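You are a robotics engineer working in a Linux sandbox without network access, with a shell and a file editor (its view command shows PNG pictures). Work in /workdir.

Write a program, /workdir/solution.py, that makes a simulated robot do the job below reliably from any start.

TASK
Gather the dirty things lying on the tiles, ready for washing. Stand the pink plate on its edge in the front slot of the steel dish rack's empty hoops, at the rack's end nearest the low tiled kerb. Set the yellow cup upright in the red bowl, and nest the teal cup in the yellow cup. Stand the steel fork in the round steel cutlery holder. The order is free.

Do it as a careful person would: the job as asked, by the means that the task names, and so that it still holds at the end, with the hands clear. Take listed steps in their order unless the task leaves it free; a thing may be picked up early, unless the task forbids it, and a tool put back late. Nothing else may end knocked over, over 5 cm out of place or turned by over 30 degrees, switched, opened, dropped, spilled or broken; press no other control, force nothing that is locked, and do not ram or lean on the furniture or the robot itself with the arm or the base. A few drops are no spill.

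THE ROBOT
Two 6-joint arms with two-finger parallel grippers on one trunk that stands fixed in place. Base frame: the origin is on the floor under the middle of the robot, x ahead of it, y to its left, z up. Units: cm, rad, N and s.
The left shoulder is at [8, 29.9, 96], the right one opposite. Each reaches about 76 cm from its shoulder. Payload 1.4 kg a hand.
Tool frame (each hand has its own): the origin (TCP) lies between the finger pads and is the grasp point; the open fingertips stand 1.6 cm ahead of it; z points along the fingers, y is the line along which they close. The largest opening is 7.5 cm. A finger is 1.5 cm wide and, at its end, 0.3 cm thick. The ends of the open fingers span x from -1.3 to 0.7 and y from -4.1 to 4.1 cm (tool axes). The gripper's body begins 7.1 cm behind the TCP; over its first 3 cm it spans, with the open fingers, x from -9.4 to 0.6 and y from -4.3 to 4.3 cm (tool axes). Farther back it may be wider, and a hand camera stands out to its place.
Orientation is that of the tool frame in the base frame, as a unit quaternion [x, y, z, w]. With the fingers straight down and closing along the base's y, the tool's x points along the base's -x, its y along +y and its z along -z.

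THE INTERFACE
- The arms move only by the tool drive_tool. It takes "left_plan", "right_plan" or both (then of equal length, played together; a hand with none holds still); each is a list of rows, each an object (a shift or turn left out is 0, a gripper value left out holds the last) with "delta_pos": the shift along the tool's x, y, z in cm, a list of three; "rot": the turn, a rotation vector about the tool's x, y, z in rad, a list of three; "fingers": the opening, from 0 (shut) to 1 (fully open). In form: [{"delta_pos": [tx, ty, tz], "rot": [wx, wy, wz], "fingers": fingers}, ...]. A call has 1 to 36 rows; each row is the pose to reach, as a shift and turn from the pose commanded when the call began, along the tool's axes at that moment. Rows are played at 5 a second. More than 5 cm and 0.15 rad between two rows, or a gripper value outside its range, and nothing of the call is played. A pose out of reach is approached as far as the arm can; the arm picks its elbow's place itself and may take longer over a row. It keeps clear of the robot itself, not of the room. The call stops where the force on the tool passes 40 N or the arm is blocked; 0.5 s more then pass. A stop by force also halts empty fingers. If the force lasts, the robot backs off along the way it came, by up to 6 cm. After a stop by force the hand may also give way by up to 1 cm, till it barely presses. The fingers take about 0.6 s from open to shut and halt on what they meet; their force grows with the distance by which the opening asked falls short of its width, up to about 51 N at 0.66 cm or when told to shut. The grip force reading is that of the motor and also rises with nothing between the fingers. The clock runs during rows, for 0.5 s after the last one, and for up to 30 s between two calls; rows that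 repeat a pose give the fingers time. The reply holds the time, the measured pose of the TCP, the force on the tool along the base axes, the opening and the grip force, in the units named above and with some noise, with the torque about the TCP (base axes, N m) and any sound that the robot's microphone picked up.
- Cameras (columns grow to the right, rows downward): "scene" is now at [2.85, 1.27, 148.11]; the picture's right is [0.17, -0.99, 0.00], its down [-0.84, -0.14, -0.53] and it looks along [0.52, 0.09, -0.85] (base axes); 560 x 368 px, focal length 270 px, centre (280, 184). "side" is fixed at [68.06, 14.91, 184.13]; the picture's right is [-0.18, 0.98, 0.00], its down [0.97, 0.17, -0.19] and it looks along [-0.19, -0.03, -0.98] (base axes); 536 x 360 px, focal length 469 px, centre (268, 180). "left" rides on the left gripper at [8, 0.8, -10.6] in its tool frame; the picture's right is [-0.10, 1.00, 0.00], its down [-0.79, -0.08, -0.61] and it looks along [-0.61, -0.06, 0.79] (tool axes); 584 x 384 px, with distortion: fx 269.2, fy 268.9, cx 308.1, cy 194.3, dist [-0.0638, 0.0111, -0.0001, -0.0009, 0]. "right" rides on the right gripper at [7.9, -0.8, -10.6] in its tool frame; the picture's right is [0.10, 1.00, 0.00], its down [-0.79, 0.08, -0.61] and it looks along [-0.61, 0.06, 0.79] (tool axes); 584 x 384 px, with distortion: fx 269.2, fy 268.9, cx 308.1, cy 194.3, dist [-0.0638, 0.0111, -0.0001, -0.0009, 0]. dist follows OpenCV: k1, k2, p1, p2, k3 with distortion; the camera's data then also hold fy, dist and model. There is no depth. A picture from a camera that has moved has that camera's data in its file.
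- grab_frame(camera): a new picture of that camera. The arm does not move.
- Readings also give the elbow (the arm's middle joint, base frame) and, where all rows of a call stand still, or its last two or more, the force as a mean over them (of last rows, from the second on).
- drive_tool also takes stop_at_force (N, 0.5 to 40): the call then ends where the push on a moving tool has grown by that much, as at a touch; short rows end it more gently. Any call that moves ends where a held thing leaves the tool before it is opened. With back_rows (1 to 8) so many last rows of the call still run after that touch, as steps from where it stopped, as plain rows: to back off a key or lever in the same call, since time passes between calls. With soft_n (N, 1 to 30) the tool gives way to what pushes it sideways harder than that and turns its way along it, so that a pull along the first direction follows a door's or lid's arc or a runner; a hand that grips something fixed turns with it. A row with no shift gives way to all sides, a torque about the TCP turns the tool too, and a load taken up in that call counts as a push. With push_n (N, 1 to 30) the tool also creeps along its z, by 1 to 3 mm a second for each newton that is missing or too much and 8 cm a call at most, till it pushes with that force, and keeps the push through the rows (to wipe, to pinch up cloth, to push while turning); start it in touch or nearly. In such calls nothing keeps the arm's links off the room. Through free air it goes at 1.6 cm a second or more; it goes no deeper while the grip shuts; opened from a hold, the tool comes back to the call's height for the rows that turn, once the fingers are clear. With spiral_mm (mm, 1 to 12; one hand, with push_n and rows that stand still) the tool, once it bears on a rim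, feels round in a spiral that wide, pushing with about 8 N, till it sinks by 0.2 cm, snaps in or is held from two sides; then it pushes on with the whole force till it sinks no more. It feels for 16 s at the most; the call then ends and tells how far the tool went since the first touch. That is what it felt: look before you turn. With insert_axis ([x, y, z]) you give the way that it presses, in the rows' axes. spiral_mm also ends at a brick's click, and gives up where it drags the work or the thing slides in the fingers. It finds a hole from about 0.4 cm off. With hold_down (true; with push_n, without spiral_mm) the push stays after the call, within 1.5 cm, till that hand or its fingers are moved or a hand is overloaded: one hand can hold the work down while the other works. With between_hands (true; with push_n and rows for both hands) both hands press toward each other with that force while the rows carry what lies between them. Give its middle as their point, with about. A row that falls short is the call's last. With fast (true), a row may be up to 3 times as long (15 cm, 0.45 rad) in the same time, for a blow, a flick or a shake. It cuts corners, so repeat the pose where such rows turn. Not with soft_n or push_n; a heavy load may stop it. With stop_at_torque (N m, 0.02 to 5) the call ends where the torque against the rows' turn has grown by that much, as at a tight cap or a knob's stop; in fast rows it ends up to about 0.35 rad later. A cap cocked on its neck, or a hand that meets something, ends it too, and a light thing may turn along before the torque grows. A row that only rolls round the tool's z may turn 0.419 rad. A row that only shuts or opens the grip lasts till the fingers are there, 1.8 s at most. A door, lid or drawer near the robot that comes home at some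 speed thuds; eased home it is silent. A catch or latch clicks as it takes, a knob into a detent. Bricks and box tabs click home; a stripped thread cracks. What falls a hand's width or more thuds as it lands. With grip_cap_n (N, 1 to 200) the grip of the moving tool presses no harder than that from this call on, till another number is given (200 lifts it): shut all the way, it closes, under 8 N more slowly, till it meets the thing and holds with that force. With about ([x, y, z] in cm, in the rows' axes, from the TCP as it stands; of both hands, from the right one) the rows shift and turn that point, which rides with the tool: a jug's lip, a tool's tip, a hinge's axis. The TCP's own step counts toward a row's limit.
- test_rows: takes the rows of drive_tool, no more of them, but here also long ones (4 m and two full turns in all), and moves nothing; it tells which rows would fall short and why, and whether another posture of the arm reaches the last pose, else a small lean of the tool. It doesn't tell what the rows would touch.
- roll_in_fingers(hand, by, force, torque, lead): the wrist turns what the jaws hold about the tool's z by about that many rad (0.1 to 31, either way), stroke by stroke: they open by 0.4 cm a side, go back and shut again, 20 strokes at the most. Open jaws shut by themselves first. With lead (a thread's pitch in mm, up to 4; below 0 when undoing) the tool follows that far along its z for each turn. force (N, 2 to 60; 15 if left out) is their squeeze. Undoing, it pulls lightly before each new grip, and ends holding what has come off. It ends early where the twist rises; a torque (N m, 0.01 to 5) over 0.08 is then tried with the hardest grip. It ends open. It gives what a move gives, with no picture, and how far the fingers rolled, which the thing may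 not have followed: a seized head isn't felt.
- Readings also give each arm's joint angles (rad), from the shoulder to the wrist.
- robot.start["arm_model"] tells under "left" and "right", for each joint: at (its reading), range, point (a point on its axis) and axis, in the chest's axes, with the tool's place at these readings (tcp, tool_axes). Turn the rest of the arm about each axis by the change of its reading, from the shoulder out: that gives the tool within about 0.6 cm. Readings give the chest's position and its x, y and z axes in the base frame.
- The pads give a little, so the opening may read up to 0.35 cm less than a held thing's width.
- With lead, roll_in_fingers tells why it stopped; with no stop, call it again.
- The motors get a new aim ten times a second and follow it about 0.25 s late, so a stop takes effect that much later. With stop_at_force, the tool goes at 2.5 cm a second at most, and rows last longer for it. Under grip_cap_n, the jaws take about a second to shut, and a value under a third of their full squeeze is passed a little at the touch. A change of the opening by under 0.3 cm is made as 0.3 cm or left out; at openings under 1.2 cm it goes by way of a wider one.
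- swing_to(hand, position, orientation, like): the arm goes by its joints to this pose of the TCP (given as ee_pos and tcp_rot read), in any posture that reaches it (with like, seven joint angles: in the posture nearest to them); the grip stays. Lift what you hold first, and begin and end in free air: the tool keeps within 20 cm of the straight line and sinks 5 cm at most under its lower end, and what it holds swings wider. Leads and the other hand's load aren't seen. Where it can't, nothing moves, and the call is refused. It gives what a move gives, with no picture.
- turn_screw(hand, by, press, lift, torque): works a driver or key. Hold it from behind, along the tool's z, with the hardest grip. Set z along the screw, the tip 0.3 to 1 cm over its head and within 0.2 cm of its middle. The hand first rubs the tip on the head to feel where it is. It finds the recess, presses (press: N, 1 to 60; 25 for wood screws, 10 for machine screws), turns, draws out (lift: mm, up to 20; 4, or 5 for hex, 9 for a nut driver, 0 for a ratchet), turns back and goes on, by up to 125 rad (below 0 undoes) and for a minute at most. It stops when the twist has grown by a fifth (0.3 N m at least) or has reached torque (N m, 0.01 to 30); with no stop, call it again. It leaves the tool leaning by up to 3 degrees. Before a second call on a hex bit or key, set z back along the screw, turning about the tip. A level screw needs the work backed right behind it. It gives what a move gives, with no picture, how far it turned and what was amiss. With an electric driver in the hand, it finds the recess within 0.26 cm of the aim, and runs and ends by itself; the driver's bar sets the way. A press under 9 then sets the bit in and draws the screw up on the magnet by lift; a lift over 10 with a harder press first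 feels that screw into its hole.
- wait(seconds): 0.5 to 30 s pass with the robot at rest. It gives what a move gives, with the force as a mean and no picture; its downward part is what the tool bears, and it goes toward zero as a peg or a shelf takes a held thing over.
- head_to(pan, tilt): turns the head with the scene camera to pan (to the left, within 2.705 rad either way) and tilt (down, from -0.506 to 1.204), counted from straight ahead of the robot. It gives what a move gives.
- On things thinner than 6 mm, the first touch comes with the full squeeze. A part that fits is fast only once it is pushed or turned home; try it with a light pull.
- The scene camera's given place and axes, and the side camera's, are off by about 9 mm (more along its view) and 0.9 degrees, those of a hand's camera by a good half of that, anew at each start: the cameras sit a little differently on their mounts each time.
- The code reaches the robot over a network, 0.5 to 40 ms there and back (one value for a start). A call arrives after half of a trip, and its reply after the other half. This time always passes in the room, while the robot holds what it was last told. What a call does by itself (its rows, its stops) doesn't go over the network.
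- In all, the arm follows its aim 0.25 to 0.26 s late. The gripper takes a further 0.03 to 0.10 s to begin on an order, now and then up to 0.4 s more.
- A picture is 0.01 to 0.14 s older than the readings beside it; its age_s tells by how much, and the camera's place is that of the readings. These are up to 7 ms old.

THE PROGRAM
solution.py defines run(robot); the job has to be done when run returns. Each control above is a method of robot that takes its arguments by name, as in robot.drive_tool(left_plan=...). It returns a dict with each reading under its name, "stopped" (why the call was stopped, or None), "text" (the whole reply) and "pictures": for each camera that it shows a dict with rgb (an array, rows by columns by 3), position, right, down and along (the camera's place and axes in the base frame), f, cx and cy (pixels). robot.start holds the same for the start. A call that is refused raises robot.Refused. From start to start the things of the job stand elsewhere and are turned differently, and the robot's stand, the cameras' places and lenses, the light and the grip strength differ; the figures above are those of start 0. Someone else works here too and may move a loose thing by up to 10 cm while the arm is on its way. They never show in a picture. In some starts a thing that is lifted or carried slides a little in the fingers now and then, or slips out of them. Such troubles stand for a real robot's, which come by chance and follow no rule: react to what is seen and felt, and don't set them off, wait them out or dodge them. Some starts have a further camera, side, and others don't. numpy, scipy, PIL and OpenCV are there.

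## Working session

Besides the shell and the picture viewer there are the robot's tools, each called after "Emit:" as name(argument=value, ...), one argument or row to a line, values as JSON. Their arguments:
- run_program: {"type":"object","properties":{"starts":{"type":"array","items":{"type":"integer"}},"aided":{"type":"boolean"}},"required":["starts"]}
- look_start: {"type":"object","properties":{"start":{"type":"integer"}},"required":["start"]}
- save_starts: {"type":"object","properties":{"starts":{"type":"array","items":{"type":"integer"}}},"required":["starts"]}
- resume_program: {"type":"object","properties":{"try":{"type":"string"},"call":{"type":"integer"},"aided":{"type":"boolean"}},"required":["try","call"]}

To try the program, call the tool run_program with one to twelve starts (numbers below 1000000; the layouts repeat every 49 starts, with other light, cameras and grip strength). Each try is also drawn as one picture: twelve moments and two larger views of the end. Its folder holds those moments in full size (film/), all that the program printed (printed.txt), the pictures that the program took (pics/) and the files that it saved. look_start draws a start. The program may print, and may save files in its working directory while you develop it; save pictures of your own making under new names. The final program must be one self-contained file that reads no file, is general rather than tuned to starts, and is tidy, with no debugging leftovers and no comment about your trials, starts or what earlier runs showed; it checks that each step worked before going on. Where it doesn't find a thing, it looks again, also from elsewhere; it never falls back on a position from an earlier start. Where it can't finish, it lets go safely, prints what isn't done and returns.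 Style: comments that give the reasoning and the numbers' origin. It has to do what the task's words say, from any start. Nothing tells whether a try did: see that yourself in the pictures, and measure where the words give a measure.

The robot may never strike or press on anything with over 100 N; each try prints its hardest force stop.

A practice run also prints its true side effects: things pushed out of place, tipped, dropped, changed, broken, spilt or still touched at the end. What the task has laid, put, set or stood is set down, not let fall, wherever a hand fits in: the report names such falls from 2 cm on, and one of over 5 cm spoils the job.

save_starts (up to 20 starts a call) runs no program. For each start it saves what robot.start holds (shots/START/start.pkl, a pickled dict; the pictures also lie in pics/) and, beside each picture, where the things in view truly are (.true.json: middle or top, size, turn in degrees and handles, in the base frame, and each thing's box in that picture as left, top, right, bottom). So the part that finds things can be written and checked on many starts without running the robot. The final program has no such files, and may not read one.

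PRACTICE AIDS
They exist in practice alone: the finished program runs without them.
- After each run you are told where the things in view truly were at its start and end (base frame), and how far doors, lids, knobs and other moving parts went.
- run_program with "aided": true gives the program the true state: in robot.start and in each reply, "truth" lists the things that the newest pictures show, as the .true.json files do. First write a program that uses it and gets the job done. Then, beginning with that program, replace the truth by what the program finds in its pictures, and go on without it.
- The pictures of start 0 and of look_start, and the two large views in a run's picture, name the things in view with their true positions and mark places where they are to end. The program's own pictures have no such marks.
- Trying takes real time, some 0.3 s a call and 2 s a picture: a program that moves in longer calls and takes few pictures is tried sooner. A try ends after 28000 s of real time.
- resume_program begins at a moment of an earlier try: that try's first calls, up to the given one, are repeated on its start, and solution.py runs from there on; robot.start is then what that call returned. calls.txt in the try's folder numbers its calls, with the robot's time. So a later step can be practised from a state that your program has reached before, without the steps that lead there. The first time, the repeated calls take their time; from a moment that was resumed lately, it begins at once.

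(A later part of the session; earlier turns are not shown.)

```bash
cd /workdir && cmp solution.py solution_v83.py && echo unchanged && grep -cE "open\(|pickle|truth|imwrite|np\.save|np\.load" solution.py; sed -n 1,28p solution.py; cat runs/08[34]_*/printed.txt | cut -c1-100 | sort | uniq -c | sort -rn; sed -n 1,24p runs/084_start858366/calls.txt | tr '\n' ';'; python - <<'E'
import cv2,glob,numpy as np
ims=[]
for d in sorted(glob.glob('runs/08[34]_*')):
    im=cv2.imread(sorted(glob.glob(d+'/pics/*_scene.png'))[-1])[10:330,90:450]
    im=cv2.resize(im,(315,280)); cv2.putText(im,d.split('start')[1],(4,16),0,.5,(0,255,255),1); ims.append(im)
cv2.imwrite('/tmp/m0.png',np.vstack([np.hstack(ims[k:k+6]) for k in range(0,24,6)]))
E
```

```text
unchanged
0
"""Gathers the dirty things: the cups into the bowl, the plate into the rack, the fork into the holder.

The tile joints and the rack's hoops fix a frame of the room, and every picture is registered
against the joints. That also corrects the arms, whose readings are some degrees off. Dishes are
found by colour and outline, steel things by their shape. For each step, the grips of both arms are
ranked by how far they stay from obstacles and from the joints' ends; a thing that lies too
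awkwardly for any of them is first brought to a better spot. After each step everything is looked
for afresh, which checks the step and takes care of what was moved or has slipped.
"""
import copy
import itertools
import math

import cv2
import numpy as np
from scipy.ndimage import gaussian_filter1d, map_coordinates
from scipy.optimize import least_squares
from scipy.sparse.csgraph import dijkstra
from scipy.spatial.transform import Rotation


class Trouble(Exception):
    """A step did not work out; the message says what was seen or felt."""


# --------------------------------------------------------------------------------------------
# Geometry. Poses are 4 x 4 matrices, lengths are in cm.
# --------------------------------------------------------------------------------------------
     24 All four things are in their places.
      3 yellow cup: the yellow cup is not where it was
      2 teal cup: the teal cup is not where it was
      2 pink plate: the pink plate is not where it was
      1 yellow cup: the left arm cannot reach
      1 pink plate: the plate does not go down between the hoops
      1 fork: the right arm was stopped: stopped in row 5 (right hand): the held thing left the tool; the co
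      1 fork: the left arm was stopped: stopped in row 4 (left hand): the held thing left the tool; the comm
      1 fork: the fork is not where it was
1 2.8 s head_to;2 4.3 s drive_tool;3 7.1 s drive_tool;4 7.1 s grab_frame;5 13.7 s drive_tool;6 13.7 s grab_frame;7 15.9 s drive_tool;8 15.9 s grab_frame;9 18.4 s drive_tool;10 18.4 s grab_frame;11 23.1 s drive_tool;12 23.1 s grab_frame;13 28.8 s drive_tool;14 29.7 s drive_tool;15 29.7 s grab_frame;16 36.7 s drive_tool;17 37.7 s drive_tool;18 44.5 s drive_tool;19 44.5 s grab_frame;20 45.6 s drive_tool;21 46.8 s drive_tool;22 49.5 s drive_tool;23 51.0 s drive_tool;24 54.3 s drive_tool;
```

View /tmp/m0.png

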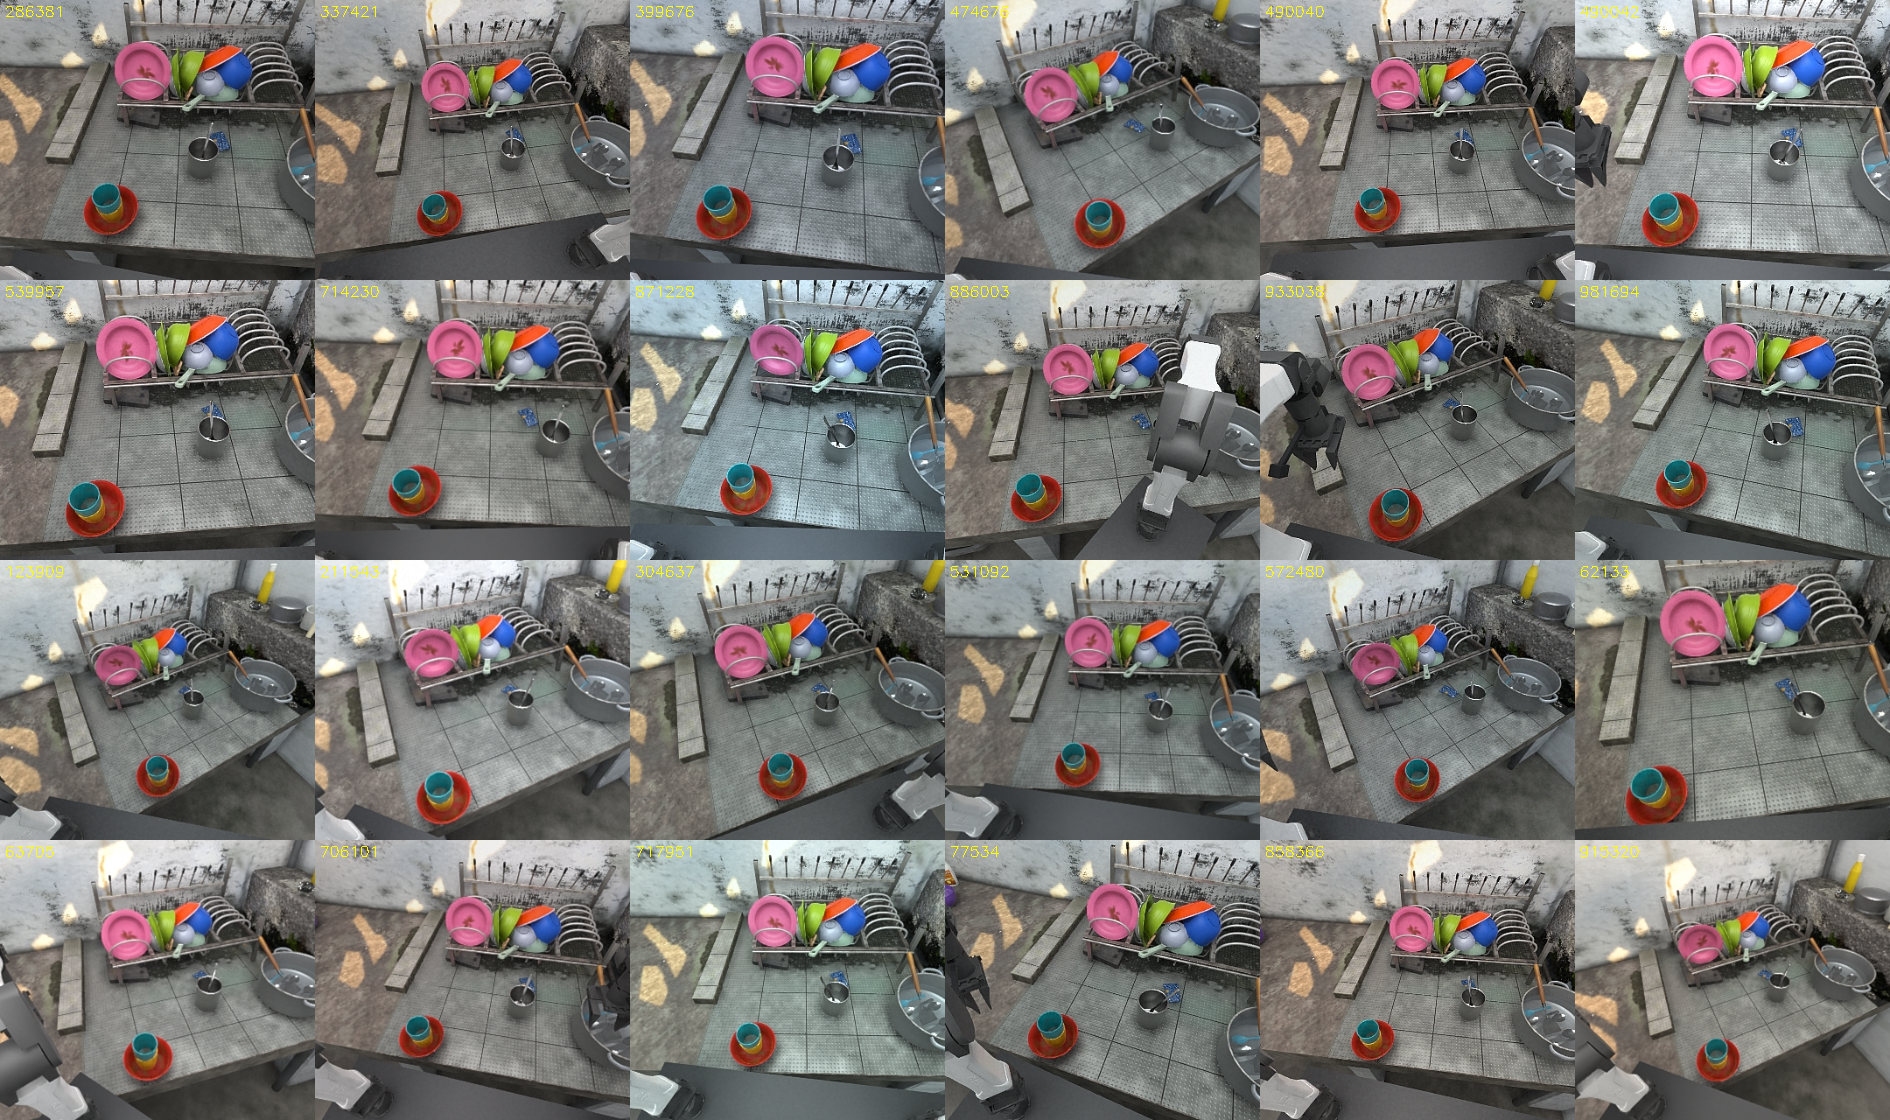

